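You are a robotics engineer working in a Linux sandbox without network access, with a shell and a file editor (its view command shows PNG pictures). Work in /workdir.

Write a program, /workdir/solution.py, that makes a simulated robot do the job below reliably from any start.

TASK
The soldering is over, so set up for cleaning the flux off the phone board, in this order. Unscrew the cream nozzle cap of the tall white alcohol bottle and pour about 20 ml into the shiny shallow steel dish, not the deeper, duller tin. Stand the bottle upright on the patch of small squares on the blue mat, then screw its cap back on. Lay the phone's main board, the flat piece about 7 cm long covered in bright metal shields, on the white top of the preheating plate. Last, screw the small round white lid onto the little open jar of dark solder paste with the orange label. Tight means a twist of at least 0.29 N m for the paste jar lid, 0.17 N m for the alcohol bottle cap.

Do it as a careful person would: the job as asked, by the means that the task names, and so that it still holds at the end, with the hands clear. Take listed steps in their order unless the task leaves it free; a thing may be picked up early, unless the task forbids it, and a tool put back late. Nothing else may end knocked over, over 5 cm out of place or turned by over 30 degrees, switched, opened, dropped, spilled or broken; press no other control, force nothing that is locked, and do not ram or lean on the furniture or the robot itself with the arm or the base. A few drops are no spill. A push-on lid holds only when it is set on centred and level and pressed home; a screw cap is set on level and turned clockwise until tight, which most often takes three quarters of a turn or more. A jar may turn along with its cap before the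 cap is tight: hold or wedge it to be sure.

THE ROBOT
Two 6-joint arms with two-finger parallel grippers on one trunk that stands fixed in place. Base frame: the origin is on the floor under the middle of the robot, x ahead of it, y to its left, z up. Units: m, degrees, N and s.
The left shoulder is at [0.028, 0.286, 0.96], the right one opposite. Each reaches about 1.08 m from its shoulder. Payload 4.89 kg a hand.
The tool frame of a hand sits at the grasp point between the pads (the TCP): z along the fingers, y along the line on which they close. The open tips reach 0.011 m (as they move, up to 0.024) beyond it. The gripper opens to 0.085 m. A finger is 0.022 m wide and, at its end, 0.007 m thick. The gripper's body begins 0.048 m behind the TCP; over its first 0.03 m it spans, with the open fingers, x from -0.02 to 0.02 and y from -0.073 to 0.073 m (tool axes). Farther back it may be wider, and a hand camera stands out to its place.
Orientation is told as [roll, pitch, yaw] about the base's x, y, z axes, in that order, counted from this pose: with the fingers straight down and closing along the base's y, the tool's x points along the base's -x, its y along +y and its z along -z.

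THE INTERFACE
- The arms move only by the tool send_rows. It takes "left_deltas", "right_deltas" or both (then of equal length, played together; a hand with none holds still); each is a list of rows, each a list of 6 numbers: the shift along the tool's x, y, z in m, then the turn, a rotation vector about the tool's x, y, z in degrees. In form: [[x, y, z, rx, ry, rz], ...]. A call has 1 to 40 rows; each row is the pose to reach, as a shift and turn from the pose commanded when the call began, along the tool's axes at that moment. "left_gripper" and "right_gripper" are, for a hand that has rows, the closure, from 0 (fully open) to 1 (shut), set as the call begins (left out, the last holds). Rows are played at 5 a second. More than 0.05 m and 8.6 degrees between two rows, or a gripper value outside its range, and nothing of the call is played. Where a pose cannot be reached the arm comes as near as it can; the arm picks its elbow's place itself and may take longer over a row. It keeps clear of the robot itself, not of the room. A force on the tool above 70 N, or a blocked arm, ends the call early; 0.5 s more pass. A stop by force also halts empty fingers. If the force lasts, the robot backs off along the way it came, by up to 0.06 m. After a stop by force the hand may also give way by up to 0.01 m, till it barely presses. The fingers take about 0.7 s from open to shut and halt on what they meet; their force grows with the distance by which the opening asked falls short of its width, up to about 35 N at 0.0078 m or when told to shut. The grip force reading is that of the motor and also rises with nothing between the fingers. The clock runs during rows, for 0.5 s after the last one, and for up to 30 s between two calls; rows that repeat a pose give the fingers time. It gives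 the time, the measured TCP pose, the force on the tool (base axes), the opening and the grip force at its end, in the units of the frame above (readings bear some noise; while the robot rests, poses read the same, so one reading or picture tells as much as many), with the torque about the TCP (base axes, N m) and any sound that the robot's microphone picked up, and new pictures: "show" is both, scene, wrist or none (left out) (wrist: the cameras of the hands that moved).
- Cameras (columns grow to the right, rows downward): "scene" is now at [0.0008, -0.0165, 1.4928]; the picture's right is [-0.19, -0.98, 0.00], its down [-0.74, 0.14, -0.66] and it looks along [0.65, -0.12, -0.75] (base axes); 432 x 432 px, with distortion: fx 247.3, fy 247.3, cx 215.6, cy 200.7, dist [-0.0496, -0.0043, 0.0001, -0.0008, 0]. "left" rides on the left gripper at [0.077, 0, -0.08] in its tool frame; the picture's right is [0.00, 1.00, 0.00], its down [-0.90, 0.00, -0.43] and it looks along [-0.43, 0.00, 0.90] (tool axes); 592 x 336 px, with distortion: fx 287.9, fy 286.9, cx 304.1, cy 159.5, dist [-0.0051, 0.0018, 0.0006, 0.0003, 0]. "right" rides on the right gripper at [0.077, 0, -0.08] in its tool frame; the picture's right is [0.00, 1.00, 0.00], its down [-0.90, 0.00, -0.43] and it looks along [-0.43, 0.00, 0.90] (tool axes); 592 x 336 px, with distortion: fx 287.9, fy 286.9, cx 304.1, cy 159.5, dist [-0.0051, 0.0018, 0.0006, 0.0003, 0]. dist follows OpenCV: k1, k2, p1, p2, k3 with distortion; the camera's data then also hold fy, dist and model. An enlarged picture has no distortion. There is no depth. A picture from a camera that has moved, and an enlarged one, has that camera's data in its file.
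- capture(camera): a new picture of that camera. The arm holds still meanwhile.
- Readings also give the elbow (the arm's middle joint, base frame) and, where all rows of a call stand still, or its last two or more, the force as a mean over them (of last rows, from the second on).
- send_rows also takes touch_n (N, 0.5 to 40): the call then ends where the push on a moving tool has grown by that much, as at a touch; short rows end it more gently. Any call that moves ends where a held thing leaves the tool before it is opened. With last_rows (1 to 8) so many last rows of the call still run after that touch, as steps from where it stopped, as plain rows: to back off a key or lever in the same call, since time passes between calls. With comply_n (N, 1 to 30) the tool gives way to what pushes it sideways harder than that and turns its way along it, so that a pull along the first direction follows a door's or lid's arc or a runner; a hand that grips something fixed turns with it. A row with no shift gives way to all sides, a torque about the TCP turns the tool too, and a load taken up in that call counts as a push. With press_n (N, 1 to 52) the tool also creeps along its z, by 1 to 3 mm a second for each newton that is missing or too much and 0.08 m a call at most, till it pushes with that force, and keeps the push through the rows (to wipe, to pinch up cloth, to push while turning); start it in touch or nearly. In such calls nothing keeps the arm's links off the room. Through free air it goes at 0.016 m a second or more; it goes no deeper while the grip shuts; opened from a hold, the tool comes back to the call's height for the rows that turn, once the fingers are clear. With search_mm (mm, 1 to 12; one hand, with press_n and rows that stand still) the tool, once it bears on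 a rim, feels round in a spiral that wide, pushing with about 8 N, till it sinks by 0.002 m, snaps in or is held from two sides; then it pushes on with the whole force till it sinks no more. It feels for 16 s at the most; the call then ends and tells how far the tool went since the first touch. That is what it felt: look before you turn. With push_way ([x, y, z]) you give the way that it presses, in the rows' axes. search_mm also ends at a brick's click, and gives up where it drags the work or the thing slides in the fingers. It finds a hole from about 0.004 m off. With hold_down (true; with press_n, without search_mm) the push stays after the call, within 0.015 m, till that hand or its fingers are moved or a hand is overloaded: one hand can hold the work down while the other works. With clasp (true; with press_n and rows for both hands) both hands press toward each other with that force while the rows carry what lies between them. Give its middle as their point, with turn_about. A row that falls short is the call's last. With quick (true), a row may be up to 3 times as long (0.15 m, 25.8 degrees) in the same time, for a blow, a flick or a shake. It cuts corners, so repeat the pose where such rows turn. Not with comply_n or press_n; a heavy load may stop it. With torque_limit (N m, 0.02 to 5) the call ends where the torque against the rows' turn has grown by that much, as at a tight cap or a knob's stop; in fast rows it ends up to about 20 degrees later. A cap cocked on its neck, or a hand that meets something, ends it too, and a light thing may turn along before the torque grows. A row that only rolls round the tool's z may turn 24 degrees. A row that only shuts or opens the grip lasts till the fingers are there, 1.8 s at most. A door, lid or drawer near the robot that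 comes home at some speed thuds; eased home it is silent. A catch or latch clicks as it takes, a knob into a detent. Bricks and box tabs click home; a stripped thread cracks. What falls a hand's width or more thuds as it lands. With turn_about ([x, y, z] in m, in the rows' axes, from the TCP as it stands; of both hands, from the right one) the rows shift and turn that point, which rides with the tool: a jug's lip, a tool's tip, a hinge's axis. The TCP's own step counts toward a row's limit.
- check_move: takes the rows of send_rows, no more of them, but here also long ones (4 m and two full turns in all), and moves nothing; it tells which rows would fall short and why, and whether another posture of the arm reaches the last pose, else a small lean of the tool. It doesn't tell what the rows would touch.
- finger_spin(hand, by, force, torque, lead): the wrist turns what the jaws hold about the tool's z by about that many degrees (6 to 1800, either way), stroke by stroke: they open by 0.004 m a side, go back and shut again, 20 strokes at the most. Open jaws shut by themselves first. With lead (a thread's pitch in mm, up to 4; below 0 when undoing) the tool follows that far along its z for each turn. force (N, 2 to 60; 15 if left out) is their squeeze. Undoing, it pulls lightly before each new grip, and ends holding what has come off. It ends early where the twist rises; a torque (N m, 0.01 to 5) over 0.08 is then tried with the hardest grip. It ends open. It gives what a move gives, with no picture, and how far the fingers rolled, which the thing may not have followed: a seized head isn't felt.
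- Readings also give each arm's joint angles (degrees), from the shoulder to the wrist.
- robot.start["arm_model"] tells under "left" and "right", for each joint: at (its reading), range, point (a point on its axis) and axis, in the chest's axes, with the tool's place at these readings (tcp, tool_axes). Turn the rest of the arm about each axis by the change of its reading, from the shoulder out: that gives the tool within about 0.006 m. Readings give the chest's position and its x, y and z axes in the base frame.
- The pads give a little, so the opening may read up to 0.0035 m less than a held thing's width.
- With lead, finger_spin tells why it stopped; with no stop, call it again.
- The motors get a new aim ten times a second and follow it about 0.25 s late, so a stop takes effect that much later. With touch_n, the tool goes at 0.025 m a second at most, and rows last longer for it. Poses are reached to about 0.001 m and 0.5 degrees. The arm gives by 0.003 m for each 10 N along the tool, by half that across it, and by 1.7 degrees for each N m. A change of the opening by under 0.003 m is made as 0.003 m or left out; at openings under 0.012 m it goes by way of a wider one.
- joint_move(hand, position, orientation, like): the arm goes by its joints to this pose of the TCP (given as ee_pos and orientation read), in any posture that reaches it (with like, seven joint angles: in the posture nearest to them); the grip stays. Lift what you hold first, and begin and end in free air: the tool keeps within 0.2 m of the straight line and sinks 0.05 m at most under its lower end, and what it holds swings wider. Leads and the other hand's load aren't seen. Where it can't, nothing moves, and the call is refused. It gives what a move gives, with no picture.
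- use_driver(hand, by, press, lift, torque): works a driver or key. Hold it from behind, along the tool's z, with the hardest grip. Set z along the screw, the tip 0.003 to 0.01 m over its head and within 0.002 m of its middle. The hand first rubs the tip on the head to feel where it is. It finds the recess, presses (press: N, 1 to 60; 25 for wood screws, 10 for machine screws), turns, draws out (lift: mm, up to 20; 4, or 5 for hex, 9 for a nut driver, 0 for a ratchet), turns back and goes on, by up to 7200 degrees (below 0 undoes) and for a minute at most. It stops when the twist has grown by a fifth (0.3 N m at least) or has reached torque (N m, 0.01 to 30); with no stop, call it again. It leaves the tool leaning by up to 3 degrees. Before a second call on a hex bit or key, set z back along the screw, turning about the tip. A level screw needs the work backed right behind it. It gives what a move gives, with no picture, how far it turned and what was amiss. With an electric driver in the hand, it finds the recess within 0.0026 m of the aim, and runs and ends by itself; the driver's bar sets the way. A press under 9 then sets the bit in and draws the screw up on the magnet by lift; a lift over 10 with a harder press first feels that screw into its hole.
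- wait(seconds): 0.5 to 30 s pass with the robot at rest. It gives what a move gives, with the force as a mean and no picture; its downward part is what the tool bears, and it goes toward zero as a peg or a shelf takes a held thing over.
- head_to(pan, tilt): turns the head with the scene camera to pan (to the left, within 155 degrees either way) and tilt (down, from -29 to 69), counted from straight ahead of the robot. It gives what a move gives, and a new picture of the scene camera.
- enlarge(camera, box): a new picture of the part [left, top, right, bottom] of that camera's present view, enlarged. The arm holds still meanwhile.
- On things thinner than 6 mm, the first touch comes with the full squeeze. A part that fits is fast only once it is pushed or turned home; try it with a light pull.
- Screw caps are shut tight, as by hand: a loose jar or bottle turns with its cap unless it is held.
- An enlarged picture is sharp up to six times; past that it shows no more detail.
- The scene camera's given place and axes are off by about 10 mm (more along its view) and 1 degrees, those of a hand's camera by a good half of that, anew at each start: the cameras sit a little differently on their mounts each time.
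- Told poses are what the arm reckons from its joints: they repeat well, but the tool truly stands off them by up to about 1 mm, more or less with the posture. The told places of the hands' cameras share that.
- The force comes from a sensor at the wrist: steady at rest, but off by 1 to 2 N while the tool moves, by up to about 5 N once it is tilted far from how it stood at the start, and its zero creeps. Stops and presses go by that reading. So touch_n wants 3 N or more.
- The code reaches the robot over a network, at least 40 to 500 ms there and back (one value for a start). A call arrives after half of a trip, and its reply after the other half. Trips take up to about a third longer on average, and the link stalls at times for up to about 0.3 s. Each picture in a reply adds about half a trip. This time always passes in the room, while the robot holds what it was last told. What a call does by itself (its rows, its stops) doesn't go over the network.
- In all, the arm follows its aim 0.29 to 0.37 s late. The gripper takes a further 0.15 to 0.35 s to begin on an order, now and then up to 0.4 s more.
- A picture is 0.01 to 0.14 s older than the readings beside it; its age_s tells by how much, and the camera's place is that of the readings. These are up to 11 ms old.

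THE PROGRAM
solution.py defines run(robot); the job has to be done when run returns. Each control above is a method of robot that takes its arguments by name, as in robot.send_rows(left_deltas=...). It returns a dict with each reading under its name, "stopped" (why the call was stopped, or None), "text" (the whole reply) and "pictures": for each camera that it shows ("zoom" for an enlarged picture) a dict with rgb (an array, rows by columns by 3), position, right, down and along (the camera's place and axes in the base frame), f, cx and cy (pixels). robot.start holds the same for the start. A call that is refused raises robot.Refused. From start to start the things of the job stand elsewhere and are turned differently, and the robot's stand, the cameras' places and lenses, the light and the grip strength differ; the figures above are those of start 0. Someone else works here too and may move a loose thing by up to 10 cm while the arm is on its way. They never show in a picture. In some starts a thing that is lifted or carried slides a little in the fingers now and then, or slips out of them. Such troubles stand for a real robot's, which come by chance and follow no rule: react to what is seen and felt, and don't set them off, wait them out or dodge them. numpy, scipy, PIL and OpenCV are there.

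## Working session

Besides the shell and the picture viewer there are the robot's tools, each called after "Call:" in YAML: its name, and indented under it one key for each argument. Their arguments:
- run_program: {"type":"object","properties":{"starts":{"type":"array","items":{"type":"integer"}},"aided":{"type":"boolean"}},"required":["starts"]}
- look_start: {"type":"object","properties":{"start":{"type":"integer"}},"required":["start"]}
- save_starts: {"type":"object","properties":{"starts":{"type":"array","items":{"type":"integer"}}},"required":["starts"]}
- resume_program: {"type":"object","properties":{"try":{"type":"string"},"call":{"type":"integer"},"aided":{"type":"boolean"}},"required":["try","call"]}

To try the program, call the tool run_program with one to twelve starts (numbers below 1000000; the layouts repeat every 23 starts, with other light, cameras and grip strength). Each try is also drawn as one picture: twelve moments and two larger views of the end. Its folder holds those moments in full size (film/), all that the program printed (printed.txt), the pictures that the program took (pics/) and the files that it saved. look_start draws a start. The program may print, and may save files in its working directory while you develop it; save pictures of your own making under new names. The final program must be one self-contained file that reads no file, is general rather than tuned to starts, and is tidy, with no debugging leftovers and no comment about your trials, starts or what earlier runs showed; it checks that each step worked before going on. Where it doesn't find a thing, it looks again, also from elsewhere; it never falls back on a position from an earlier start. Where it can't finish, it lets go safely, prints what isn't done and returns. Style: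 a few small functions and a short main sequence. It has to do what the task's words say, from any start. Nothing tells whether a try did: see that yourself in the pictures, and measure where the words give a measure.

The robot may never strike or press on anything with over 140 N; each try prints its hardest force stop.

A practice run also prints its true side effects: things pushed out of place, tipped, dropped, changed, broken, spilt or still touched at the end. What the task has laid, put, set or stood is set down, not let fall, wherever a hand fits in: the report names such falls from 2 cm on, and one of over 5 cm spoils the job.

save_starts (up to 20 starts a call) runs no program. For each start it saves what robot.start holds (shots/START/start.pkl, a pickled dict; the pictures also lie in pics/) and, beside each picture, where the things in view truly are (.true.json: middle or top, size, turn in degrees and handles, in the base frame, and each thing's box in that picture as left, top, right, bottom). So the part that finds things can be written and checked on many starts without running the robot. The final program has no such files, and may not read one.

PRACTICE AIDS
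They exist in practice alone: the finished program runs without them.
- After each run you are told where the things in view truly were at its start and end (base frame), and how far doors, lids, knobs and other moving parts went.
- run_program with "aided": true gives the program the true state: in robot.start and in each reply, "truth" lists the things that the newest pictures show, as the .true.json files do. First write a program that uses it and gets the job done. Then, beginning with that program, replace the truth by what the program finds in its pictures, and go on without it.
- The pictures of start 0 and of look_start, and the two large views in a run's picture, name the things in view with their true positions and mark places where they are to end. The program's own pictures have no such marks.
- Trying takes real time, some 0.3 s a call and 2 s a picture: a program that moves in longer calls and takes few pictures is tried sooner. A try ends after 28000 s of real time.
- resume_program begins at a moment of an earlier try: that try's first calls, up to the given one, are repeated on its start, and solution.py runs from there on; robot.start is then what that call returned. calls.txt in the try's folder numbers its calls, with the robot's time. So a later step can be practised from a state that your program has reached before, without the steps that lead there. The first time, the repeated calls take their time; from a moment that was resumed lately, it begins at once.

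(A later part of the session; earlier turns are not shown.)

View /tmp/a.png

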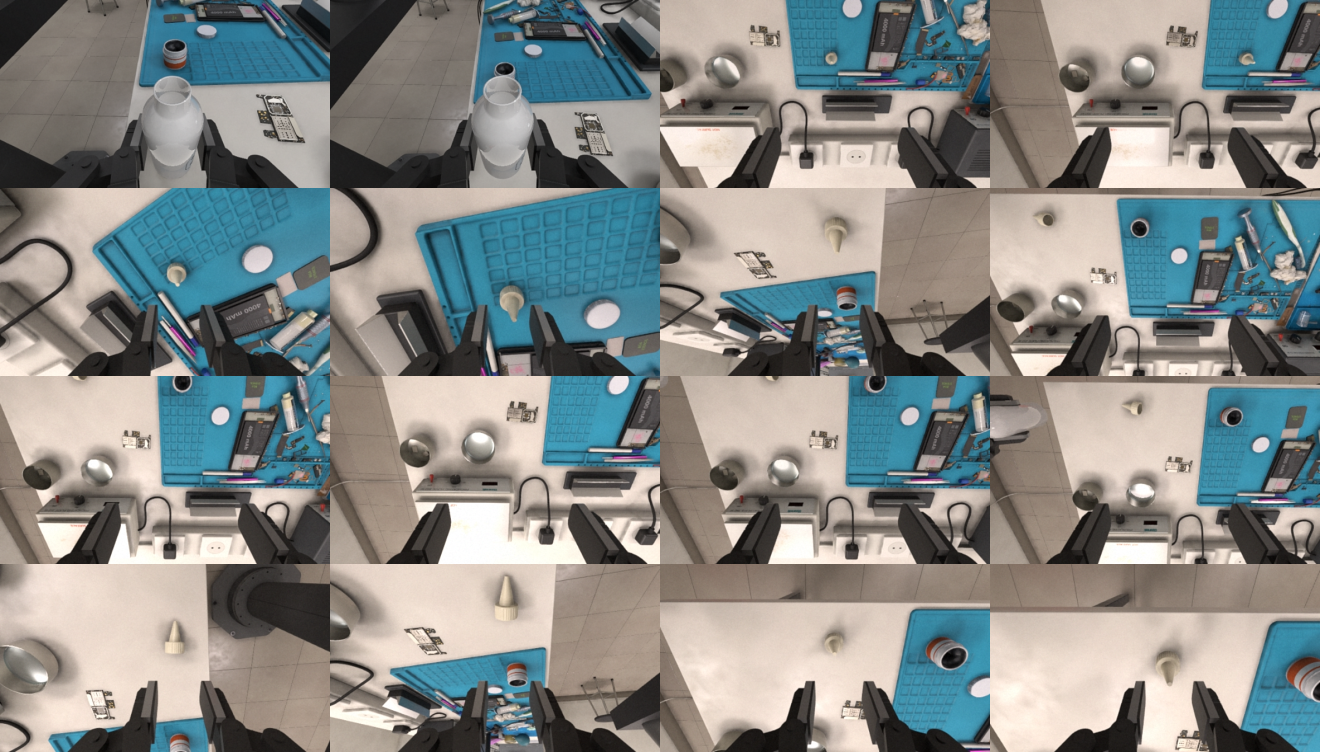

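Call:
run_program:
  starts: [172,173,174,175,176,177,178,179,180,181,182,183]

```text
start 172: the program ran to its end; ended at 619 s after 371 calls; force stops 0; side effects: none; picture: runs/040_start172/film.png
truly, at the start (base frame, m): alcohol bottle middle [0.498, -0.178, 0.803], turned 121.0 degrees; steel dipping dish middle [0.66, -0.07, 0.764], turned 79.0 degrees; mat screw grid top [0.549, 0.124, 0.753], turned -90.0 degrees; phone main board middle [0.572, -0.192, 0.751], turned 62.0 degrees; preheating plate top top [0.805, -0.11, 0.829], turned -90.0 degrees; solder paste jar middle [0.426, 0.127, 0.769], turned 35.0 degrees; alcohol bottle cap middle [0.498, -0.178, 0.865], turned 121.0 degrees; paste jar lid middle [0.52, 0.19, 0.757], turned -90.0 degrees; scrap tin middle [0.655, -0.21, 0.768], turned -90.0 degrees; scrap shield middle [0.655, -0.224, 0.755], turned 0.0 degrees; scrap shield middle [0.643, -0.203, 0.755], turned -120.0 degrees; phone battery middle [0.567, 0.27, 0.76], turned -91.0 degrees; plastic pry pick middle [0.495, 0.25, 0.753], turned -90.0 degrees; opened phone middle [0.579, 0.268, 0.757], turned -91.0 degrees; scrap shield middle [0.667, -0.203, 0.755], turned 120.0 degrees; stencil case middle [0.462, 0.25, 0.754], turned -90.0 degrees
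truly, at the end (base frame, m): alcohol bottle middle [0.589, 0.105, 0.806], turned 132.0 degrees; steel dipping dish middle [0.66, -0.07, 0.764], turned 79.0 degrees; mat screw grid top [0.549, 0.124, 0.753], turned -90.0 degrees; phone main board middle [0.806, -0.113, 0.83], turned 91.0 degrees; preheating plate top top [0.805, -0.11, 0.829], turned -90.0 degrees; solder paste jar middle [0.426, 0.127, 0.769], turned 30.0 degrees; flux syringe middle [0.512, 0.328, 0.762], turned 118.0 degrees; crumpled tissue middle [0.55, 0.44, 0.76]; toothbrush middle [0.475, 0.417, 0.758], turned 129.0 degrees; grey screwdriver middle [0.479, 0.343, 0.761], turned 125.0 degrees; flux syringe cap middle [0.479, 0.31, 0.762], turned 118.0 degrees; charging board middle [0.577, 0.364, 0.754], turned -90.0 degrees; flex cable middle [0.583, 0.339, 0.755], turned -90.0 degrees; dark sim tray middle [0.602, 0.385, 0.756], turned -90.0 degrees; earpiece speaker middle [0.504, 0.298, 0.754], turned -89.0 degrees; rear camera middle [0.615, 0.375, 0.755], turned -90.0 degrees
truly, parts that move: plate temperature dial turns from 0 (shut) to 270 (open) degrees: 0 at the start, 0 to 0 on the way, 0 at the end; preheating plate switch turns from 0 (shut) to 44 (open) degrees: -0 at the start, -0 to -0 on the way, -0 at the end; tweezers arm turns from 0 (shut) to 3 (open) degrees: -0 at the start, -0 to -0 on the way, -0 at the end; focus knob turns from -300 (shut) to 300 (open) degrees: -0.2 at the start, -0.2 to -0.2 on the way, -0.2 at the end
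Poured about 19 ml.
Tightened the cap to 0.30 N m.
Tightened the lid to 0.46 N m.
The bench is set up.

start 173: the program ran to its end; ended at 736 s after 376 calls; force stops 0; side effects: none; picture: runs/040_start173/film.png
truly, at the start (base frame, m): alcohol bottle middle [0.45, -0.066, 0.803], turned -95.0 degrees; steel dipping dish middle [0.624, -0.066, 0.764], turned -134.0 degrees; mat screw grid top [0.549, 0.074, 0.753], turned -90.0 degrees; phone main board middle [0.514, -0.24, 0.751], turned 38.0 degrees; preheating plate top top [0.805, -0.16, 0.829], turned -90.0 degrees; solder paste jar middle [0.583, 0.093, 0.768], turned 163.0 degrees; alcohol bottle cap middle [0.45, -0.066, 0.865], turned -95.0 degrees; marker pen cap middle [0.653, 0.222, 0.757], turned -1.0 degrees; purple screwdriver middle [0.671, 0.203, 0.757], turned 2.0 degrees; tweezers arm middle [0.677, 0.211, 0.757], turned to -0.0 degrees (shut 0.0, open 3.0); marker pen middle [0.653, 0.172, 0.757], turned -1.0 degrees; phone battery middle [0.567, 0.22, 0.76], turned -91.0 degrees; opened phone middle [0.579, 0.218, 0.757], turned -91.0 degrees; vibration motor middle [0.631, 0.257, 0.754], turned -90.0 degrees; tweezers middle [0.677, 0.218, 0.754], turned -177.0 degrees; proximity sensor middle [0.634, 0.287, 0.754], turned -90.0 degrees
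truly, at the end (base frame, m): alcohol bottle middle [0.487, 0.055, 0.806], turned -92.0 degrees; steel dipping dish middle [0.624, -0.066, 0.764], turned -134.0 degrees; mat screw grid top [0.549, 0.074, 0.753], turned -90.0 degrees; phone main board middle [0.802, -0.16, 0.83], turned 91.0 degrees; preheating plate top top [0.805, -0.16, 0.829], turned -90.0 degrees; solder paste jar middle [0.585, 0.094, 0.768], turned 158.0 degrees; focus knob middle [0.611, 0.624, 0.965], turned to -0.2 degrees (shut -300.0, open 300.0); crumpled tissue middle [0.55, 0.39, 0.76]; toothbrush middle [0.475, 0.367, 0.758], turned 129.0 degrees; flux syringe middle [0.512, 0.278, 0.762], turned 118.0 degrees; grey screwdriver middle [0.479, 0.293, 0.761], turned 125.0 degrees; zoom knob middle [0.472, 0.677, 0.997], turned to 0.0 degrees (shut 0.0, open 270.0); flux syringe cap middle [0.479, 0.26, 0.762], turned 118.0 degrees; flex cable middle [0.583, 0.289, 0.755], turned -90.0 degrees; board holder middle [0.51, 0.523, 0.769], turned -64.0 degrees; black screwdriver middle [0.594, 0.534, 0.768], turned -174.0 degrees
truly, parts that move: tweezers arm turns from 0 (shut) to 3 (open) degrees: -0 at the start, -0 to -0 on the way, -0 at the end; focus knob turns from -300 (shut) to 300 (open) degrees: -0.2 at the start, -0.2 to -0.2 on the way, -0.2 at the end; preheating plate switch turns from 0 (shut) to 44 (open) degrees: -0 at the start, -0 to -0 on the way, -0 at the end; plate temperature dial turns from 0 (shut) to 270 (open) degrees: 0 at the start, 0 to 0 on the way, 0 at the end; microscope head slides from -20 (shut) to 20 (open) mm: -0 at the start, -0 to -0 on the way, -0 at the end; zoom knob turns from 0 (shut) to 270 (open) degrees: 0 at the start, 0 to 0 on the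 way, 0 at the end
Poured about 20 ml.
Tightened the cap to 0.30 N m.
Tightened the lid to 0.51 N m.
The bench is set up.

start 174: the program ran to its end; ended at 806 s after 385 calls; force stops 0; side effects: none; picture: runs/040_start174/film.png
truly, at the start (base frame, m): alcohol bottle middle [0.527, -0.062, 0.803], turned -173.0 degrees; steel dipping dish middle [0.693, -0.05, 0.764], turned -1.0 degrees; mat screw grid top [0.599, 0.174, 0.753], turned -90.0 degrees; phone main board middle [0.53, 0.013, 0.751], turned -113.0 degrees; preheating plate top top [0.855, -0.06, 0.829], turned -90.0 degrees; solder paste jar middle [0.588, 0.149, 0.768], turned -17.0 degrees; alcohol bottle cap middle [0.527, -0.062, 0.865], turned -173.0 degrees; scrap tin middle [0.705, -0.16, 0.768], turned -90.0 degrees; scrap shield middle [0.705, -0.174, 0.755], turned 0.0 degrees; scrap shield middle [0.693, -0.153, 0.755], turned -120.0 degrees; preheating plate switch middle [0.767, -0.14, 0.775], turned to -0.0 degrees (shut 0.0, open 44.0); scrap shield middle [0.717, -0.153, 0.755], turned 120.0 degrees; plate temperature dial middle [0.77, -0.084, 0.779], turned to 0.0 degrees (shut 0.0, open 270.0); paste jar lid middle [0.57, 0.24, 0.757], turned -90.0 degrees; stencil case middle [0.512, 0.3, 0.754], turned -90.0 degrees; plastic pry pick middle [0.545, 0.3, 0.753], turned -90.0 degrees
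truly, at the end (base frame, m): alcohol bottle middle [0.654, 0.157, 0.806], turned -155.0 degrees; steel dipping dish middle [0.693, -0.05, 0.764], turned -1.0 degrees; mat screw grid top [0.599, 0.174, 0.753], turned -90.0 degrees; phone main board middle [0.846, -0.061, 0.83], turned 91.0 degrees; preheating plate top top [0.855, -0.06, 0.829], turned -90.0 degrees; solder paste jar middle [0.588, 0.149, 0.768], turned -43.0 degrees; grey screwdriver middle [0.529, 0.393, 0.761], turned 125.0 degrees; flux syringe middle [0.562, 0.378, 0.762], turned 118.0 degrees; earpiece speaker middle [0.554, 0.348, 0.754], turned -89.0 degrees; toothbrush middle [0.525, 0.467, 0.758], turned 129.0 degrees; stencil case middle [0.512, 0.3, 0.754], turned -90.0 degrees; plastic pry pick middle [0.545, 0.3, 0.753], turned -90.0 degrees; phone battery middle [0.617, 0.32, 0.76], turned -91.0 degrees; flex cable middle [0.633, 0.389, 0.755], turned -90.0 degrees; charging board middle [0.627, 0.414, 0.754], turned -90.0 degrees; crumpled tissue middle [0.6, 0.49, 0.76]
truly, parts that move: preheating plate switch turns from 0 (shut) to 44 (open) degrees: -0 at the start, -0 to -0 on the way, -0 at the end; plate temperature dial turns from 0 (shut) to 270 (open) degrees: 0 at the start, 0 to 0 on the way, 0 at the end; tweezers arm turns from 0 (shut) to 3 (open) degrees: -0 at the start, -0 to -0 on the way, -0 at the end
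Poured about 19 ml.
Tightened the cap to 0.31 N m.
Tightened the lid to 0.43 N m.
The bench is set up.

start 175: the program ran to its end; ended at 612 s after 373 calls; force stops 0; side effects: none; picture: runs/040_start175/film.png
truly, at the start (base frame, m): alcohol bottle middle [0.382, -0.08, 0.803], turned 175.0 degrees; steel dipping dish middle [0.499, -0.215, 0.764], turned 19.0 degrees; mat screw grid top [0.499, 0.124, 0.753], turned -90.0 degrees; phone main board middle [0.491, -0.118, 0.751], turned -42.0 degrees; preheating plate top top [0.755, -0.11, 0.829], turned -90.0 degrees; solder paste jar middle [0.555, 0.186, 0.768], turned 95.0 degrees; preheating plate switch middle [0.667, -0.19, 0.775], turned to -0.0 degrees (shut 0.0, open 44.0); scrap tin middle [0.605, -0.21, 0.768], turned -90.0 degrees; scrap shield middle [0.605, -0.224, 0.755], turned 0.0 degrees; scrap shield middle [0.617, -0.203, 0.755], turned 120.0 degrees; plate temperature dial middle [0.67, -0.134, 0.779], turned to 0.0 degrees (shut 0.0, open 270.0); scrap shield middle [0.593, -0.203, 0.755], turned -120.0 degrees; preheating plate middle [0.754, -0.11, 0.789], turned -90.0 degrees; phone battery middle [0.517, 0.27, 0.76], turned -91.0 degrees; opened phone middle [0.529, 0.268, 0.757], turned -91.0 degrees; paste jar lid middle [0.47, 0.19, 0.757], turned -90.0 degrees
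truly, at the end (base frame, m): alcohol bottle middle [0.509, 0.109, 0.806], turned 166.0 degrees; steel dipping dish middle [0.499, -0.215, 0.764], turned 19.0 degrees; mat screw grid top [0.499, 0.124, 0.753], turned -90.0 degrees; phone main board middle [0.747, -0.112, 0.83], turned 91.0 degrees; preheating plate top top [0.755, -0.11, 0.829], turned -90.0 degrees; solder paste jar middle [0.555, 0.186, 0.768], turned 93.0 degrees; charging board middle [0.527, 0.364, 0.754], turned -90.0 degrees; crumpled tissue middle [0.5, 0.44, 0.76]; flux syringe middle [0.462, 0.328, 0.762], turned 118.0 degrees; flex cable middle [0.533, 0.339, 0.755], turned -90.0 degrees; toothbrush middle [0.425, 0.417, 0.758], turned 129.0 degrees; shield plate middle [0.607, 0.403, 0.754], turned -90.0 degrees; flux syringe cap middle [0.429, 0.31, 0.762], turned 118.0 degrees; phone battery middle [0.517, 0.27, 0.76], turned -91.0 degrees; grey screwdriver middle [0.429, 0.343, 0.761], turned 125.0 degrees; loudspeaker module middle [0.596, 0.442, 0.754], turned -90.0 degrees
truly, parts that move: preheating plate switch turns from 0 (shut) to 44 (open) degrees: -0 at the start, -0 to -0 on the way, -0 at the end; plate temperature dial turns from 0 (shut) to 270 (open) degrees: 0 at the start, 0 to 0 on the way, 0 at the end; tweezers arm turns from 0 (shut) to 3 (open) degrees: -0 at the start, -0 to -0 on the way, -0 at the end
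Poured about 19 ml.
Tightened the cap to 0.31 N m.
Tightened the lid to 0.47 N m.
The bench is set up.

start 176: the program ran to its end; ended at 690 s after 352 calls; force stops 0; side effects: none; picture: runs/040_start176/film.png
truly, at the start (base frame, m): alcohol bottle middle [0.578, -0.015, 0.803], turned -161.0 degrees; steel dipping dish middle [0.663, -0.046, 0.764], turned 110.0 degrees; mat screw grid top [0.549, 0.174, 0.753], turned -90.0 degrees; phone main board middle [0.435, 0.076, 0.751], turned -170.0 degrees; preheating plate top top [0.805, -0.06, 0.829], turned -90.0 degrees; solder paste jar middle [0.542, 0.167, 0.768], turned 31.0 degrees; alcohol bottle cap middle [0.578, -0.015, 0.865], turned -161.0 degrees; phone battery middle [0.567, 0.32, 0.76], turned -91.0 degrees; opened phone middle [0.579, 0.318, 0.757], turned -91.0 degrees; paste jar lid middle [0.52, 0.24, 0.757], turned -90.0 degrees; marker pen middle [0.653, 0.272, 0.757], turned -1.0 degrees; marker pen cap middle [0.653, 0.322, 0.757], turned -1.0 degrees; plastic pry pick middle [0.495, 0.3, 0.753], turned -90.0 degrees; purple screwdriver middle [0.671, 0.303, 0.757], turned 2.0 degrees; vibration motor middle [0.631, 0.357, 0.754], turned -90.0 degrees; tweezers arm middle [0.677, 0.311, 0.757], turned to -0.0 degrees (shut 0.0, open 3.0)
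truly, at the end (base frame, m): alcohol bottle middle [0.605, 0.156, 0.806], turned -146.0 degrees; steel dipping dish middle [0.663, -0.046, 0.764], turned 110.0 degrees; mat screw grid top [0.549, 0.174, 0.753], turned -90.0 degrees; phone main board middle [0.799, -0.063, 0.83], turned 91.0 degrees; preheating plate top top [0.805, -0.06, 0.829], turned -90.0 degrees; solder paste jar middle [0.541, 0.167, 0.768], turned 31.0 degrees; flux syringe middle [0.512, 0.378, 0.762], turned 118.0 degrees; grey screwdriver middle [0.479, 0.393, 0.761], turned 125.0 degrees; earpiece speaker middle [0.504, 0.348, 0.754], turned -89.0 degrees; phone battery middle [0.567, 0.32, 0.76], turned -91.0 degrees; flex cable middle [0.583, 0.389, 0.755], turned -90.0 degrees; opened phone middle [0.579, 0.318, 0.757], turned -91.0 degrees; toothbrush middle [0.475, 0.467, 0.758], turned 129.0 degrees; plastic pry pick middle [0.495, 0.3, 0.753], turned -90.0 degrees; alcohol bottle cap middle [0.605, 0.156, 0.868], turned -144.0 degrees; crumpled tissue middle [0.55, 0.49, 0.76]
truly, parts that move: tweezers arm turns from 0 (shut) to 3 (open) degrees: -0 at the start, -0 to -0 on the way, -0 at the end; plate temperature dial turns from 0 (shut) to 270 (open) degrees: 0 at the start, 0 to 0 on the way, 0 at the end; preheating plate switch turns from 0 (shut) to 44 (open) degrees: -0 at the start, -0 to -0 on the way, -0 at the end
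Poured about 19 ml.
Tightened the cap to 0.28 N m.
Tightened the lid to 0.50 N m.
The bench is set up.

start 177: the program ran to its end; ended at 812 s after 371 calls; force stops 0; side effects: none; picture: runs/040_start177/film.png
truly, at the start (base frame, m): alcohol bottle middle [0.54, 0.014, 0.803], turned -165.0 degrees; steel dipping dish middle [0.62, 0.029, 0.764], turned 76.0 degrees; mat screw grid top [0.549, 0.174, 0.753], turned -90.0 degrees; phone main board middle [0.45, 0.062, 0.751], turned 61.0 degrees; preheating plate top top [0.805, -0.06, 0.829], turned -90.0 degrees; solder paste jar middle [0.593, 0.179, 0.768], turned -56.0 degrees; scrap tin middle [0.655, -0.16, 0.768], turned -90.0 degrees; scrap shield middle [0.655, -0.174, 0.755], turned 0.0 degrees; scrap shield middle [0.643, -0.153, 0.755], turned -120.0 degrees; scrap shield middle [0.667, -0.153, 0.755], turned 120.0 degrees; flux syringe middle [0.512, 0.378, 0.762], turned 118.0 degrees; preheating plate switch middle [0.717, -0.14, 0.775], turned to -0.0 degrees (shut 0.0, open 44.0); phone battery middle [0.567, 0.32, 0.76], turned -91.0 degrees; flux syringe cap middle [0.479, 0.36, 0.762], turned 118.0 degrees; earpiece speaker middle [0.504, 0.348, 0.754], turned -89.0 degrees; grey screwdriver middle [0.479, 0.393, 0.761], turned 125.0 degrees
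truly, at the end (base frame, m): alcohol bottle middle [0.496, 0.155, 0.806], turned -152.0 degrees; steel dipping dish middle [0.62, 0.029, 0.764], turned 76.0 degrees; mat screw grid top [0.549, 0.174, 0.753], turned -90.0 degrees; phone main board middle [0.803, -0.062, 0.83], turned 90.0 degrees; preheating plate top top [0.805, -0.06, 0.829], turned -90.0 degrees; solder paste jar middle [0.591, 0.178, 0.768], turned -75.0 degrees; flux syringe middle [0.512, 0.378, 0.762], turned 118.0 degrees; flux syringe cap middle [0.479, 0.36, 0.762], turned 118.0 degrees; grey screwdriver middle [0.479, 0.393, 0.761], turned 125.0 degrees; alcohol bottle cap middle [0.496, 0.155, 0.868], turned -56.0 degrees; earpiece speaker middle [0.504, 0.348, 0.754], turned -89.0 degrees; phone battery middle [0.567, 0.32, 0.76], turned -91.0 degrees; flex cable middle [0.583, 0.389, 0.755], turned -90.0 degrees; opened phone middle [0.579, 0.318, 0.757], turned -91.0 degrees; toothbrush middle [0.475, 0.467, 0.758], turned 129.0 degrees; plastic pry pick middle [0.495, 0.3, 0.753], turned -90.0 degrees
truly, parts that move: preheating plate switch turns from 0 (shut) to 44 (open) degrees: -0 at the start, -0 to -0 on the way, -0 at the end; plate temperature dial turns from 0 (shut) to 270 (open) degrees: 0 at the start, 0 to 0 on the way, 0 at the end; tweezers arm turns from 0 (shut) to 3 (open) degrees: -0 at the start, -0 to -0 on the way, -0 at the end
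Poured about 19 ml.
Tightened the cap to 0.29 N m.
Tightened the lid to 0.45 N m.
The bench is set up.

start 178: the program ran to its end; ended at 735 s after 374 calls; force stops 0; side effects: none; picture: runs/040_start178/film.png
truly, at the start (base frame, m): alcohol bottle middle [0.42, -0.054, 0.803], turned -41.0 degrees; steel dipping dish middle [0.614, -0.037, 0.764], turned 88.0 degrees; mat screw grid top [0.499, 0.124, 0.753], turned -90.0 degrees; phone main board middle [0.45, -0.13, 0.751], turned 49.0 degrees; preheating plate top top [0.755, -0.11, 0.829], turned -90.0 degrees; solder paste jar middle [0.576, 0.109, 0.768], turned 141.0 degrees; scrap tin middle [0.605, -0.21, 0.768], turned -90.0 degrees; scrap shield middle [0.605, -0.224, 0.755], turned 0.0 degrees; preheating plate switch middle [0.667, -0.19, 0.775], turned to -0.0 degrees (shut 0.0, open 44.0); scrap shield middle [0.617, -0.203, 0.755], turned 120.0 degrees; scrap shield middle [0.593, -0.203, 0.755], turned -120.0 degrees; marker pen middle [0.603, 0.222, 0.757], turned -1.0 degrees; tweezers arm middle [0.627, 0.261, 0.757], turned to -0.0 degrees (shut 0.0, open 3.0); marker pen cap middle [0.603, 0.272, 0.757], turned -1.0 degrees; purple screwdriver middle [0.621, 0.253, 0.757], turned 2.0 degrees; iron stand middle [0.685, 0.215, 0.772], turned -90.0 degrees
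truly, at the end (base frame, m): alcohol bottle middle [0.443, 0.106, 0.806], turned -40.0 degrees; steel dipping dish middle [0.614, -0.037, 0.764], turned 88.0 degrees; mat screw grid top [0.499, 0.124, 0.753], turned -90.0 degrees; phone main board middle [0.75, -0.112, 0.83], turned 91.0 degrees; preheating plate top top [0.755, -0.11, 0.829], turned -90.0 degrees; solder paste jar middle [0.576, 0.109, 0.768], turned 140.0 degrees; crumpled tissue middle [0.5, 0.44, 0.76]; flux syringe middle [0.462, 0.328, 0.762], turned 118.0 degrees; flex cable middle [0.533, 0.339, 0.755], turned -90.0 degrees; toothbrush middle [0.425, 0.417, 0.758], turned 129.0 degrees; phone battery middle [0.517, 0.27, 0.76], turned -91.0 degrees; grey screwdriver middle [0.429, 0.343, 0.761], turned 125.0 degrees; earpiece speaker middle [0.454, 0.298, 0.754], turned -89.0 degrees; focus knob middle [0.561, 0.674, 0.965], turned to -0.2 degrees (shut -300.0, open 300.0); opened phone middle [0.529, 0.268, 0.757], turned -91.0 degrees; marker pen cap middle [0.603, 0.272, 0.757], turned -1.0 degrees
truly, parts that move: preheating plate switch turns from 0 (shut) to 44 (open) degrees: -0 at the start, -0 to -0 on the way, -0 at the end; tweezers arm turns from 0 (shut) to 3 (open) degrees: -0 at the start, -0 to -0 on the way, -0 at the end; plate temperature dial turns from 0 (shut) to 270 (open) degrees: 0 at the start, 0 to 0 on the way, 0 at the end; focus knob turns from -300 (shut) to 300 (open) degrees: -0.2 at the start, -0.2 to -0.2 on the way, -0.2 at the end
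Poured about 21 ml.
Tightened the cap to 0.29 N m.
Tightened the lid to 0.44 N m.
The bench is set up.

start 179: the program ran to its end; ended at 712 s after 378 calls; force stops 0; side effects: none; picture: runs/040_start179/film.png
truly, at the start (base frame, m): alcohol bottle middle [0.405, -0.159, 0.803], turned -44.0 degrees; steel dipping dish middle [0.568, -0.058, 0.764], turned 68.0 degrees; mat screw grid top [0.499, 0.124, 0.753], turned -90.0 degrees; phone main board middle [0.476, -0.023, 0.751], turned 20.0 degrees; preheating plate top top [0.755, -0.11, 0.829], turned -90.0 degrees; solder paste jar middle [0.543, 0.184, 0.768], turned -131.0 degrees; alcohol bottle cap middle [0.405, -0.159, 0.865], turned -44.0 degrees; paste jar lid middle [0.47, 0.19, 0.757], turned -90.0 degrees; marker pen middle [0.603, 0.222, 0.757], turned -1.0 degrees; phone battery middle [0.517, 0.27, 0.76], turned -91.0 degrees; scrap tin middle [0.605, -0.21, 0.768], turned -90.0 degrees; opened phone middle [0.529, 0.268, 0.757], turned -91.0 degrees; scrap shield middle [0.605, -0.224, 0.755], turned 0.0 degrees; iron stand middle [0.685, 0.215, 0.772], turned -90.0 degrees; marker pen cap middle [0.603, 0.272, 0.757], turned -1.0 degrees; scrap shield middle [0.593, -0.203, 0.755], turned -120.0 degrees
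truly, at the end (base frame, m): alcohol bottle middle [0.5, 0.107, 0.806], turned -50.0 degrees; steel dipping dish middle [0.568, -0.058, 0.764], turned 68.0 degrees; mat screw grid top [0.499, 0.124, 0.753], turned -90.0 degrees; phone main board middle [0.754, -0.108, 0.83], turned 91.0 degrees; preheating plate top top [0.755, -0.11, 0.829], turned -90.0 degrees; solder paste jar middle [0.544, 0.185, 0.768], turned -142.0 degrees; steel spatula middle [0.508, 0.407, 0.755], turned 128.0 degrees; crumpled tissue middle [0.5, 0.44, 0.76]; charging board middle [0.527, 0.364, 0.754], turned -90.0 degrees; flux syringe middle [0.462, 0.328, 0.762], turned 118.0 degrees; flex cable middle [0.533, 0.339, 0.755], turned -90.0 degrees; toothbrush middle [0.425, 0.417, 0.758], turned 129.0 degrees; shield plate middle [0.607, 0.403, 0.754], turned -90.0 degrees; flux syringe cap middle [0.429, 0.31, 0.762], turned 118.0 degrees; loudspeaker module middle [0.596, 0.442, 0.754], turned -90.0 degrees; phone battery middle [0.517, 0.27, 0.76], turned -91.0 degrees
truly, parts that move: tweezers arm turns from 0 (shut) to 3 (open) degrees: -0 at the start, -0 to -0 on the way, -0 at the end; plate temperature dial turns from 0 (shut) to 270 (open) degrees: 0 at the start, 0 to 0 on the way, 0 at the end; preheating plate switch turns from 0 (shut) to 44 (open) degrees: -0 at the start, -0 to -0 on the way, -0 at the end
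Poured about 19 ml.
Tightened the cap to 0.30 N m.
Tightened the lid to 0.49 N m.
The bench is set up.

start 180: the program ran to its end; ended at 775 s after 378 calls; force stops 0; side effects: none; picture: runs/040_start180/film.png
truly, at the start (base frame, m): alcohol bottle middle [0.406, 0.025, 0.803], turned 50.0 degrees; steel dipping dish middle [0.613, 0.021, 0.764], turned 136.0 degrees; mat screw grid top [0.499, 0.124, 0.753], turned -90.0 degrees; phone main board middle [0.485, -0.114, 0.751], turned 39.0 degrees; preheating plate top top [0.755, -0.11, 0.829], turned -90.0 degrees; solder paste jar middle [0.502, 0.135, 0.768], turned 137.0 degrees; preheating plate switch middle [0.667, -0.19, 0.775], turned to -0.0 degrees (shut 0.0, open 44.0); solder mask vial middle [0.622, 0.358, 0.759], turned 1.0 degrees; solder mask vial cap middle [0.622, 0.368, 0.759], turned 1.0 degrees; boot lead middle [0.619, 0.358, 0.759], turned -91.0 degrees; plate temperature dial middle [0.67, -0.134, 0.779], turned to 0.0 degrees (shut 0.0, open 270.0); scrap tin middle [0.605, -0.21, 0.768], turned -90.0 degrees; proximity sensor middle [0.584, 0.337, 0.754], turned -90.0 degrees; marker pen cap middle [0.603, 0.272, 0.757], turned -1.0 degrees; vibration motor middle [0.581, 0.307, 0.754], turned -90.0 degrees; coin motor middle [0.566, 0.355, 0.754], turned -90.0 degrees
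truly, at the end (base frame, m): alcohol bottle middle [0.56, 0.105, 0.806], turned 41.0 degrees; steel dipping dish middle [0.613, 0.021, 0.764], turned 136.0 degrees; mat screw grid top [0.499, 0.124, 0.753], turned -90.0 degrees; phone main board middle [0.75, -0.107, 0.83], turned 91.0 degrees; preheating plate top top [0.755, -0.11, 0.829], turned -90.0 degrees; solder paste jar middle [0.502, 0.134, 0.768], turned 126.0 degrees; crumpled tissue middle [0.5, 0.44, 0.76]; flux syringe middle [0.462, 0.328, 0.762], turned 118.0 degrees; flex cable middle [0.533, 0.339, 0.755], turned -90.0 degrees; proximity sensor middle [0.584, 0.337, 0.754], turned -90.0 degrees; toothbrush middle [0.425, 0.417, 0.758], turned 129.0 degrees; vibration motor middle [0.581, 0.307, 0.754], turned -90.0 degrees; boot lead middle [0.619, 0.358, 0.759], turned -91.0 degrees; phone battery middle [0.517, 0.27, 0.76], turned -91.0 degrees; grey screwdriver middle [0.429, 0.343, 0.761], turned 125.0 degrees; earpiece speaker middle [0.454, 0.298, 0.754], turned -89.0 degrees
truly, parts that move: preheating plate switch turns from 0 (shut) to 44 (open) degrees: -0 at the start, -0 to -0 on the way, -0 at the end; plate temperature dial turns from 0 (shut) to 270 (open) degrees: 0 at the start, 0 to 0 on the way, 0 at the end; tweezers arm turns from 0 (shut) to 3 (open) degrees: -0 at the start, -0 to -0 on the way, -0 at the end; focus knob turns from -300 (shut) to 300 (open) degrees: -0.2 at the start, -0.2 to -0.2 on the way, -0.2 at the end
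Poured about 19 ml.
Tightened the cap to 0.31 N m.
Tightened the lid to 0.44 N m.
The bench is set up.

start 181: the program ran to its end; ended at 686 s after 380 calls; force stops 0; side effects: none; picture: runs/040_start181/film.png
truly, at the start (base frame, m): alcohol bottle middle [0.495, 0.069, 0.803], turned -172.0 degrees; steel dipping dish middle [0.617, 0.03, 0.764], turned -141.0 degrees; mat screw grid top [0.549, 0.174, 0.753], turned -90.0 degrees; phone main board middle [0.5, -0.143, 0.751], turned -58.0 degrees; preheating plate top top [0.805, -0.06, 0.829], turned -90.0 degrees; solder paste jar middle [0.436, 0.146, 0.768], turned -5.0 degrees; alcohol bottle cap middle [0.495, 0.069, 0.865], turned -172.0 degrees; scrap tin middle [0.655, -0.16, 0.768], turned -90.0 degrees; scrap shield middle [0.643, -0.153, 0.755], turned -120.0 degrees; scrap shield middle [0.655, -0.174, 0.755], turned 0.0 degrees; plate temperature dial middle [0.72, -0.084, 0.779], turned to 0.0 degrees (shut 0.0, open 270.0); scrap shield middle [0.667, -0.153, 0.755], turned 120.0 degrees; preheating plate switch middle [0.717, -0.14, 0.775], turned to -0.0 degrees (shut 0.0, open 44.0); phone battery middle [0.567, 0.32, 0.76], turned -91.0 degrees; opened phone middle [0.579, 0.318, 0.757], turned -91.0 degrees; marker pen cap middle [0.653, 0.322, 0.757], turned -1.0 degrees
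truly, at the end (base frame, m): alcohol bottle middle [0.6, 0.159, 0.806], turned -165.0 degrees; steel dipping dish middle [0.617, 0.03, 0.764], turned -141.0 degrees; mat screw grid top [0.549, 0.174, 0.753], turned -90.0 degrees; phone main board middle [0.807, -0.06, 0.83], turned 90.0 degrees; preheating plate top top [0.805, -0.06, 0.829], turned -90.0 degrees; solder paste jar middle [0.435, 0.146, 0.768], turned -22.0 degrees; flux syringe middle [0.512, 0.378, 0.762], turned 118.0 degrees; flux syringe cap middle [0.479, 0.36, 0.762], turned 118.0 degrees; grey screwdriver middle [0.479, 0.393, 0.761], turned 125.0 degrees; earpiece speaker middle [0.504, 0.348, 0.754], turned -89.0 degrees; phone battery middle [0.567, 0.32, 0.76], turned -91.0 degrees; flex cable middle [0.583, 0.389, 0.755], turned -90.0 degrees; charging board middle [0.577, 0.414, 0.754], turned -90.0 degrees; alcohol bottle cap middle [0.6, 0.159, 0.868], turned -71.0 degrees; opened phone middle [0.579, 0.318, 0.757], turned -91.0 degrees; toothbrush middle [0.475, 0.467, 0.758], turned 129.0 degrees
truly, parts that move: plate temperature dial turns from 0 (shut) to 270 (open) degrees: 0 at the start, 0 to 0 on the way, 0 at the end; preheating plate switch turns from 0 (shut) to 44 (open) degrees: -0 at the start, -0 to -0 on the way, -0 at the end; tweezers arm turns from 0 (shut) to 3 (open) degrees: -0 at the start, -0 to -0 on the way, -0 at the end
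Poured about 20 ml.
Tightened the cap to 0.30 N m.
Tightened the lid to 0.45 N m.
The bench is set up.

start 182: the program ran to its end; ended at 828 s after 403 calls; force stops 0; side effects: paste jar tipped; paste jar was pushed out of place; picture: runs/040_start182/film.png
truly, at the start (base frame, m): alcohol bottle middle [0.519, -0.133, 0.803], turned -39.0 degrees; steel dipping dish middle [0.68, 0.01, 0.764], turned -10.0 degrees; mat screw grid top [0.599, 0.174, 0.753], turned -90.0 degrees; phone main board middle [0.585, -0.137, 0.751], turned 166.0 degrees; preheating plate top top [0.855, -0.06, 0.829], turned -90.0 degrees; solder paste jar middle [0.654, 0.229, 0.768], turned -141.0 degrees; alcohol bottle cap middle [0.519, -0.133, 0.865], turned -39.0 degrees; phone battery middle [0.617, 0.32, 0.76], turned -91.0 degrees; opened phone middle [0.629, 0.318, 0.757], turned -91.0 degrees; flux syringe middle [0.562, 0.378, 0.762], turned 118.0 degrees; paste jar lid middle [0.57, 0.24, 0.757], turned -90.0 degrees; plastic pry pick middle [0.545, 0.3, 0.753], turned -90.0 degrees; earpiece speaker middle [0.554, 0.348, 0.754], turned -89.0 degrees; flux syringe cap middle [0.529, 0.36, 0.762], turned 118.0 degrees; marker pen cap middle [0.703, 0.322, 0.757], turned -1.0 degrees; flex cable middle [0.633, 0.389, 0.755], turned -90.0 degrees
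truly, at the end (base frame, m): alcohol bottle middle [0.596, 0.155, 0.806], turned -20.0 degrees; steel dipping dish middle [0.68, 0.01, 0.764], turned -10.0 degrees; mat screw grid top [0.599, 0.174, 0.753], turned -90.0 degrees; phone main board middle [0.842, -0.062, 0.83], turned 91.0 degrees; preheating plate top top [0.855, -0.06, 0.829], turned -90.0 degrees; solder paste jar middle [0.681, 0.207, 0.77], turned -154.0 degrees; grey screwdriver middle [0.529, 0.393, 0.761], turned 125.0 degrees; flux syringe cap middle [0.529, 0.36, 0.762], turned 118.0 degrees; flux syringe middle [0.562, 0.378, 0.762], turned 118.0 degrees; earpiece speaker middle [0.554, 0.348, 0.754], turned -89.0 degrees; toothbrush middle [0.525, 0.467, 0.758], turned 129.0 degrees; alcohol bottle cap middle [0.596, 0.155, 0.868], turned 79.0 degrees; stencil case middle [0.512, 0.3, 0.754], turned -90.0 degrees; plastic pry pick middle [0.545, 0.3, 0.753], turned -90.0 degrees; phone battery middle [0.617, 0.32, 0.76], turned -91.0 degrees; flex cable middle [0.633, 0.389, 0.755], turned -90.0 degrees
truly, parts that move: plate temperature dial turns from 0 (shut) to 270 (open) degrees: 0 at the start, 0 to 0 on the way, 0 at the end; preheating plate switch turns from 0 (shut) to 44 (open) degrees: -0 at the start, -0 to -0 on the way, -0 at the end; tweezers arm turns from 0 (shut) to 3 (open) degrees: -0 at the start, -0 to -0 on the way, -0 at the end
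Poured about 19 ml.
Tightened the cap to 0.30 N m.
Stopped: the right hand has no proper hold. Not done: hold jar, tighten lid, stand jar

start 183: the program ran to its end; ended at 637 s after 359 calls; force stops 0; side effects: none; picture: runs/040_start183/film.png
truly, at the start (base frame, m): alcohol bottle middle [0.461, -0.159, 0.803], turned 68.0 degrees; steel dipping dish middle [0.641, 0.016, 0.764], turned -156.0 degrees; mat screw grid top [0.549, 0.124, 0.753], turned -90.0 degrees; phone main board middle [0.452, -0.003, 0.751], turned -152.0 degrees; preheating plate top top [0.805, -0.11, 0.829], turned -90.0 degrees; solder paste jar middle [0.617, 0.123, 0.768], turned -82.0 degrees; preheating plate switch middle [0.717, -0.19, 0.775], turned to -0.0 degrees (shut 0.0, open 44.0); scrap tin middle [0.655, -0.21, 0.768], turned -90.0 degrees; scrap shield middle [0.655, -0.224, 0.755], turned 0.0 degrees; scrap shield middle [0.667, -0.203, 0.755], turned 120.0 degrees; scrap shield middle [0.643, -0.203, 0.755], turned -120.0 degrees; plate temperature dial middle [0.72, -0.134, 0.779], turned to 0.0 degrees (shut 0.0, open 270.0); paste jar lid middle [0.52, 0.19, 0.757], turned -90.0 degrees; alcohol bottle cap middle [0.461, -0.159, 0.865], turned 68.0 degrees; preheating plate middle [0.804, -0.11, 0.789], turned -90.0 degrees; phone battery middle [0.567, 0.27, 0.76], turned -91.0 degrees
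truly, at the end (base frame, m): alcohol bottle middle [0.498, 0.105, 0.806], turned 72.0 degrees; steel dipping dish middle [0.641, 0.016, 0.764], turned -156.0 degrees; mat screw grid top [0.549, 0.124, 0.753], turned -90.0 degrees; phone main board middle [0.796, -0.109, 0.83], turned 90.0 degrees; preheating plate top top [0.805, -0.11, 0.829], turned -90.0 degrees; solder paste jar middle [0.617, 0.123, 0.768], turned -92.0 degrees; flux syringe middle [0.512, 0.328, 0.762], turned 118.0 degrees; crumpled tissue middle [0.55, 0.44, 0.76]; toothbrush middle [0.475, 0.417, 0.758], turned 129.0 degrees; grey screwdriver middle [0.479, 0.343, 0.761], turned 125.0 degrees; flux syringe cap middle [0.479, 0.31, 0.762], turned 118.0 degrees; earpiece speaker middle [0.504, 0.298, 0.754], turned -89.0 degrees; phone battery middle [0.567, 0.27, 0.76], turned -91.0 degrees; opened phone middle [0.579, 0.268, 0.757], turned -91.0 degrees; vibration motor middle [0.631, 0.307, 0.754], turned -90.0 degrees; plastic pry pick middle [0.495, 0.25, 0.753], turned -90.0 degrees
truly, parts that move: preheating plate switch turns from 0 (shut) to 44 (open) degrees: -0 at the start, -0 to -0 on the way, -0 at the end; plate temperature dial turns from 0 (shut) to 270 (open) degrees: 0 at the start, 0 to 0 on the way, 0 at the end; tweezers arm turns from 0 (shut) to 3 (open) degrees: -0 at the start, -0 to -0 on the way, -0 at the end; focus knob turns from -300 (shut) to 300 (open) degrees: -0.2 at the start, -0.2 to -0.2 on the way, -0.2 at the end
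Poured about 21 ml.
Tightened the cap to 0.29 N m.
Tightened the lid to 0.53 N m.
The bench is set up.
```

```bash
cd /workdir; cmp solution.py dev/sol.py && cmp dev/sol.py dev/sol_039.py; ls runs | tail -15; cat runs/040_start182/printed.txt; cat runs/040_start182/calls.txt | tail -50; ls runs/040_start182 runs/040_start182/pics runs/040_start182/film
```

```text
039_start169
039_start170
039_start171
040_start172
040_start173
040_start174
040_start175
040_start176
040_start177
040_start178
040_start179
040_start180
040_start181
040_start182
040_start183
Poured about 19 ml.
Tightened the cap to 0.30 N m.
Stopped: the right hand has no proper hold. Not done: hold jar, tighten lid, stand jar
354 675.6 s send_rows
355 677.7 s send_rows
356 679.8 s send_rows
357 683.7 s send_rows
358 684.8 s send_rows
359 685.9 s send_rows
360 687.4 s send_rows
361 691.2 s send_rows
362 700.1 s send_rows
363 704.9 s send_rows
364 710.7 s send_rows
365 712.2 s send_rows
366 714.2 s send_rows
367 716.3 s send_rows
368 720.2 s send_rows
369 721.3 s send_rows
370 722.4 s send_rows
371 723.8 s send_rows
372 728.7 s send_rows
373 737.7 s send_rows
374 742.6 s send_rows
375 748.5 s send_rows
376 750.9 s send_rows
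377 753.0 s send_rows
378 755.1 s send_rows
379 759.0 s send_rows
380 760.0 s send_rows
381 761.1 s send_rows
382 762.6 s send_rows
383 766.5 s send_rows
384 775.4 s send_rows
385 780.1 s send_rows
386 786.0 s send_rows
387 788.0 s send_rows
388 789.1 s send_rows
389 790.8 s send_rows
390 792.9 s send_rows
391 795.0 s send_rows
392 798.9 s send_rows
393 801.0 s send_rows
394 802.2 s send_rows
395 803.9 s send_rows
396 808.2 s send_rows
397 809.3 s send_rows
398 816.4 s send_rows
399 817.5 s send_rows
400 819.1 s send_rows
401 821.2 s send_rows
402 822.7 s send_rows
403 828.0 s send_rows
runs/040_start182:
calls.txt
film
film.png
pics
printed.txt
solution.py

runs/040_start182/film:
00_0s.png
01_26s.png
02_73s.png
03_105s.png
04_149s.png
05_187s.png
06_266s.png
07_343s.png
08_473s.png
09_585s.png
10_775s.png
11_828s.png

runs/040_start182/pics:
000_left.json
000_left.png
000_right.json
000_right.png
000_scene.json
000_scene.png
006_left.json
006_left.png
009_left.json
009_left.png
013_left.json
013_left.png
016_left.json
016_left.png
020_left.json
020_left.png
023_left.json
023_left.png
028_right.json
028_right.png
032_right.json
032_right.png
035_right.json
035_right.png
039_right.json
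039_right.png
042_right.json
042_right.png
046_right.json
046_right.png
054_right.json
054_right.png
056_right.json
056_right.png
059_right.json
059_right.png
066_left.json
066_left.png
069_left.json
069_left.png
071_left.json
071_left.png
108_right.json
108_right.png
113_right.json
113_right.png
119_right.json
119_right.png
122_left.json
122_left.png
123_left.json
123_left.png
124_zoom.json
124_zoom.png
125_zoom.json
125_zoom.png
127_zoom.json
127_zoom.png
129_zoom.json
129_zoom.png
132_zoom.json
132_zoom.png
134_zoom.json
134_zoom.png
136_zoom.json
136_zoom.png
139_zoom.json
139_zoom.png
141_zoom.json
141_zoom.png
143_zoom.json
143_zoom.png
146_zoom.json
146_zoom.png
148_zoom.json
148_zoom.png
150_zoom.json
150_zoom.png
153_zoom.json
153_zoom.png
155_zoom.json
155_zoom.png
157_zoom.json
157_zoom.png
160_zoom.json
160_zoom.png
162_zoom.json
162_zoom.png
168_left.json
168_left.png
169_left.json
169_left.png
170_left.json
170_left.png
172_right.json
172_right.png
176_right.json
176_right.png
184_right.json
184_right.png
187_right.json
187_right.png
238_right.json
238_right.png
252_right.json
252_right.png
254_right.json
254_right.png
256_right.json
256_right.png
272_right.json
272_right.png
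274_right.json
274_right.png
276_right.json
276_right.png
295_right.json
295_right.png
301_left.json
301_left.png
303_left.json
303_left.png
305_left.json
305_left.png
311_left.json
311_left.png
313_left.json
313_left.png
357_left.json
357_left.png
365_left.json
365_left.png
369_left.json
369_left.png
372_left.json
372_left.png
375_left.json
375_left.png
378_left.json
378_left.png
382_left.json
382_left.png
384_left.json
384_left.png
```

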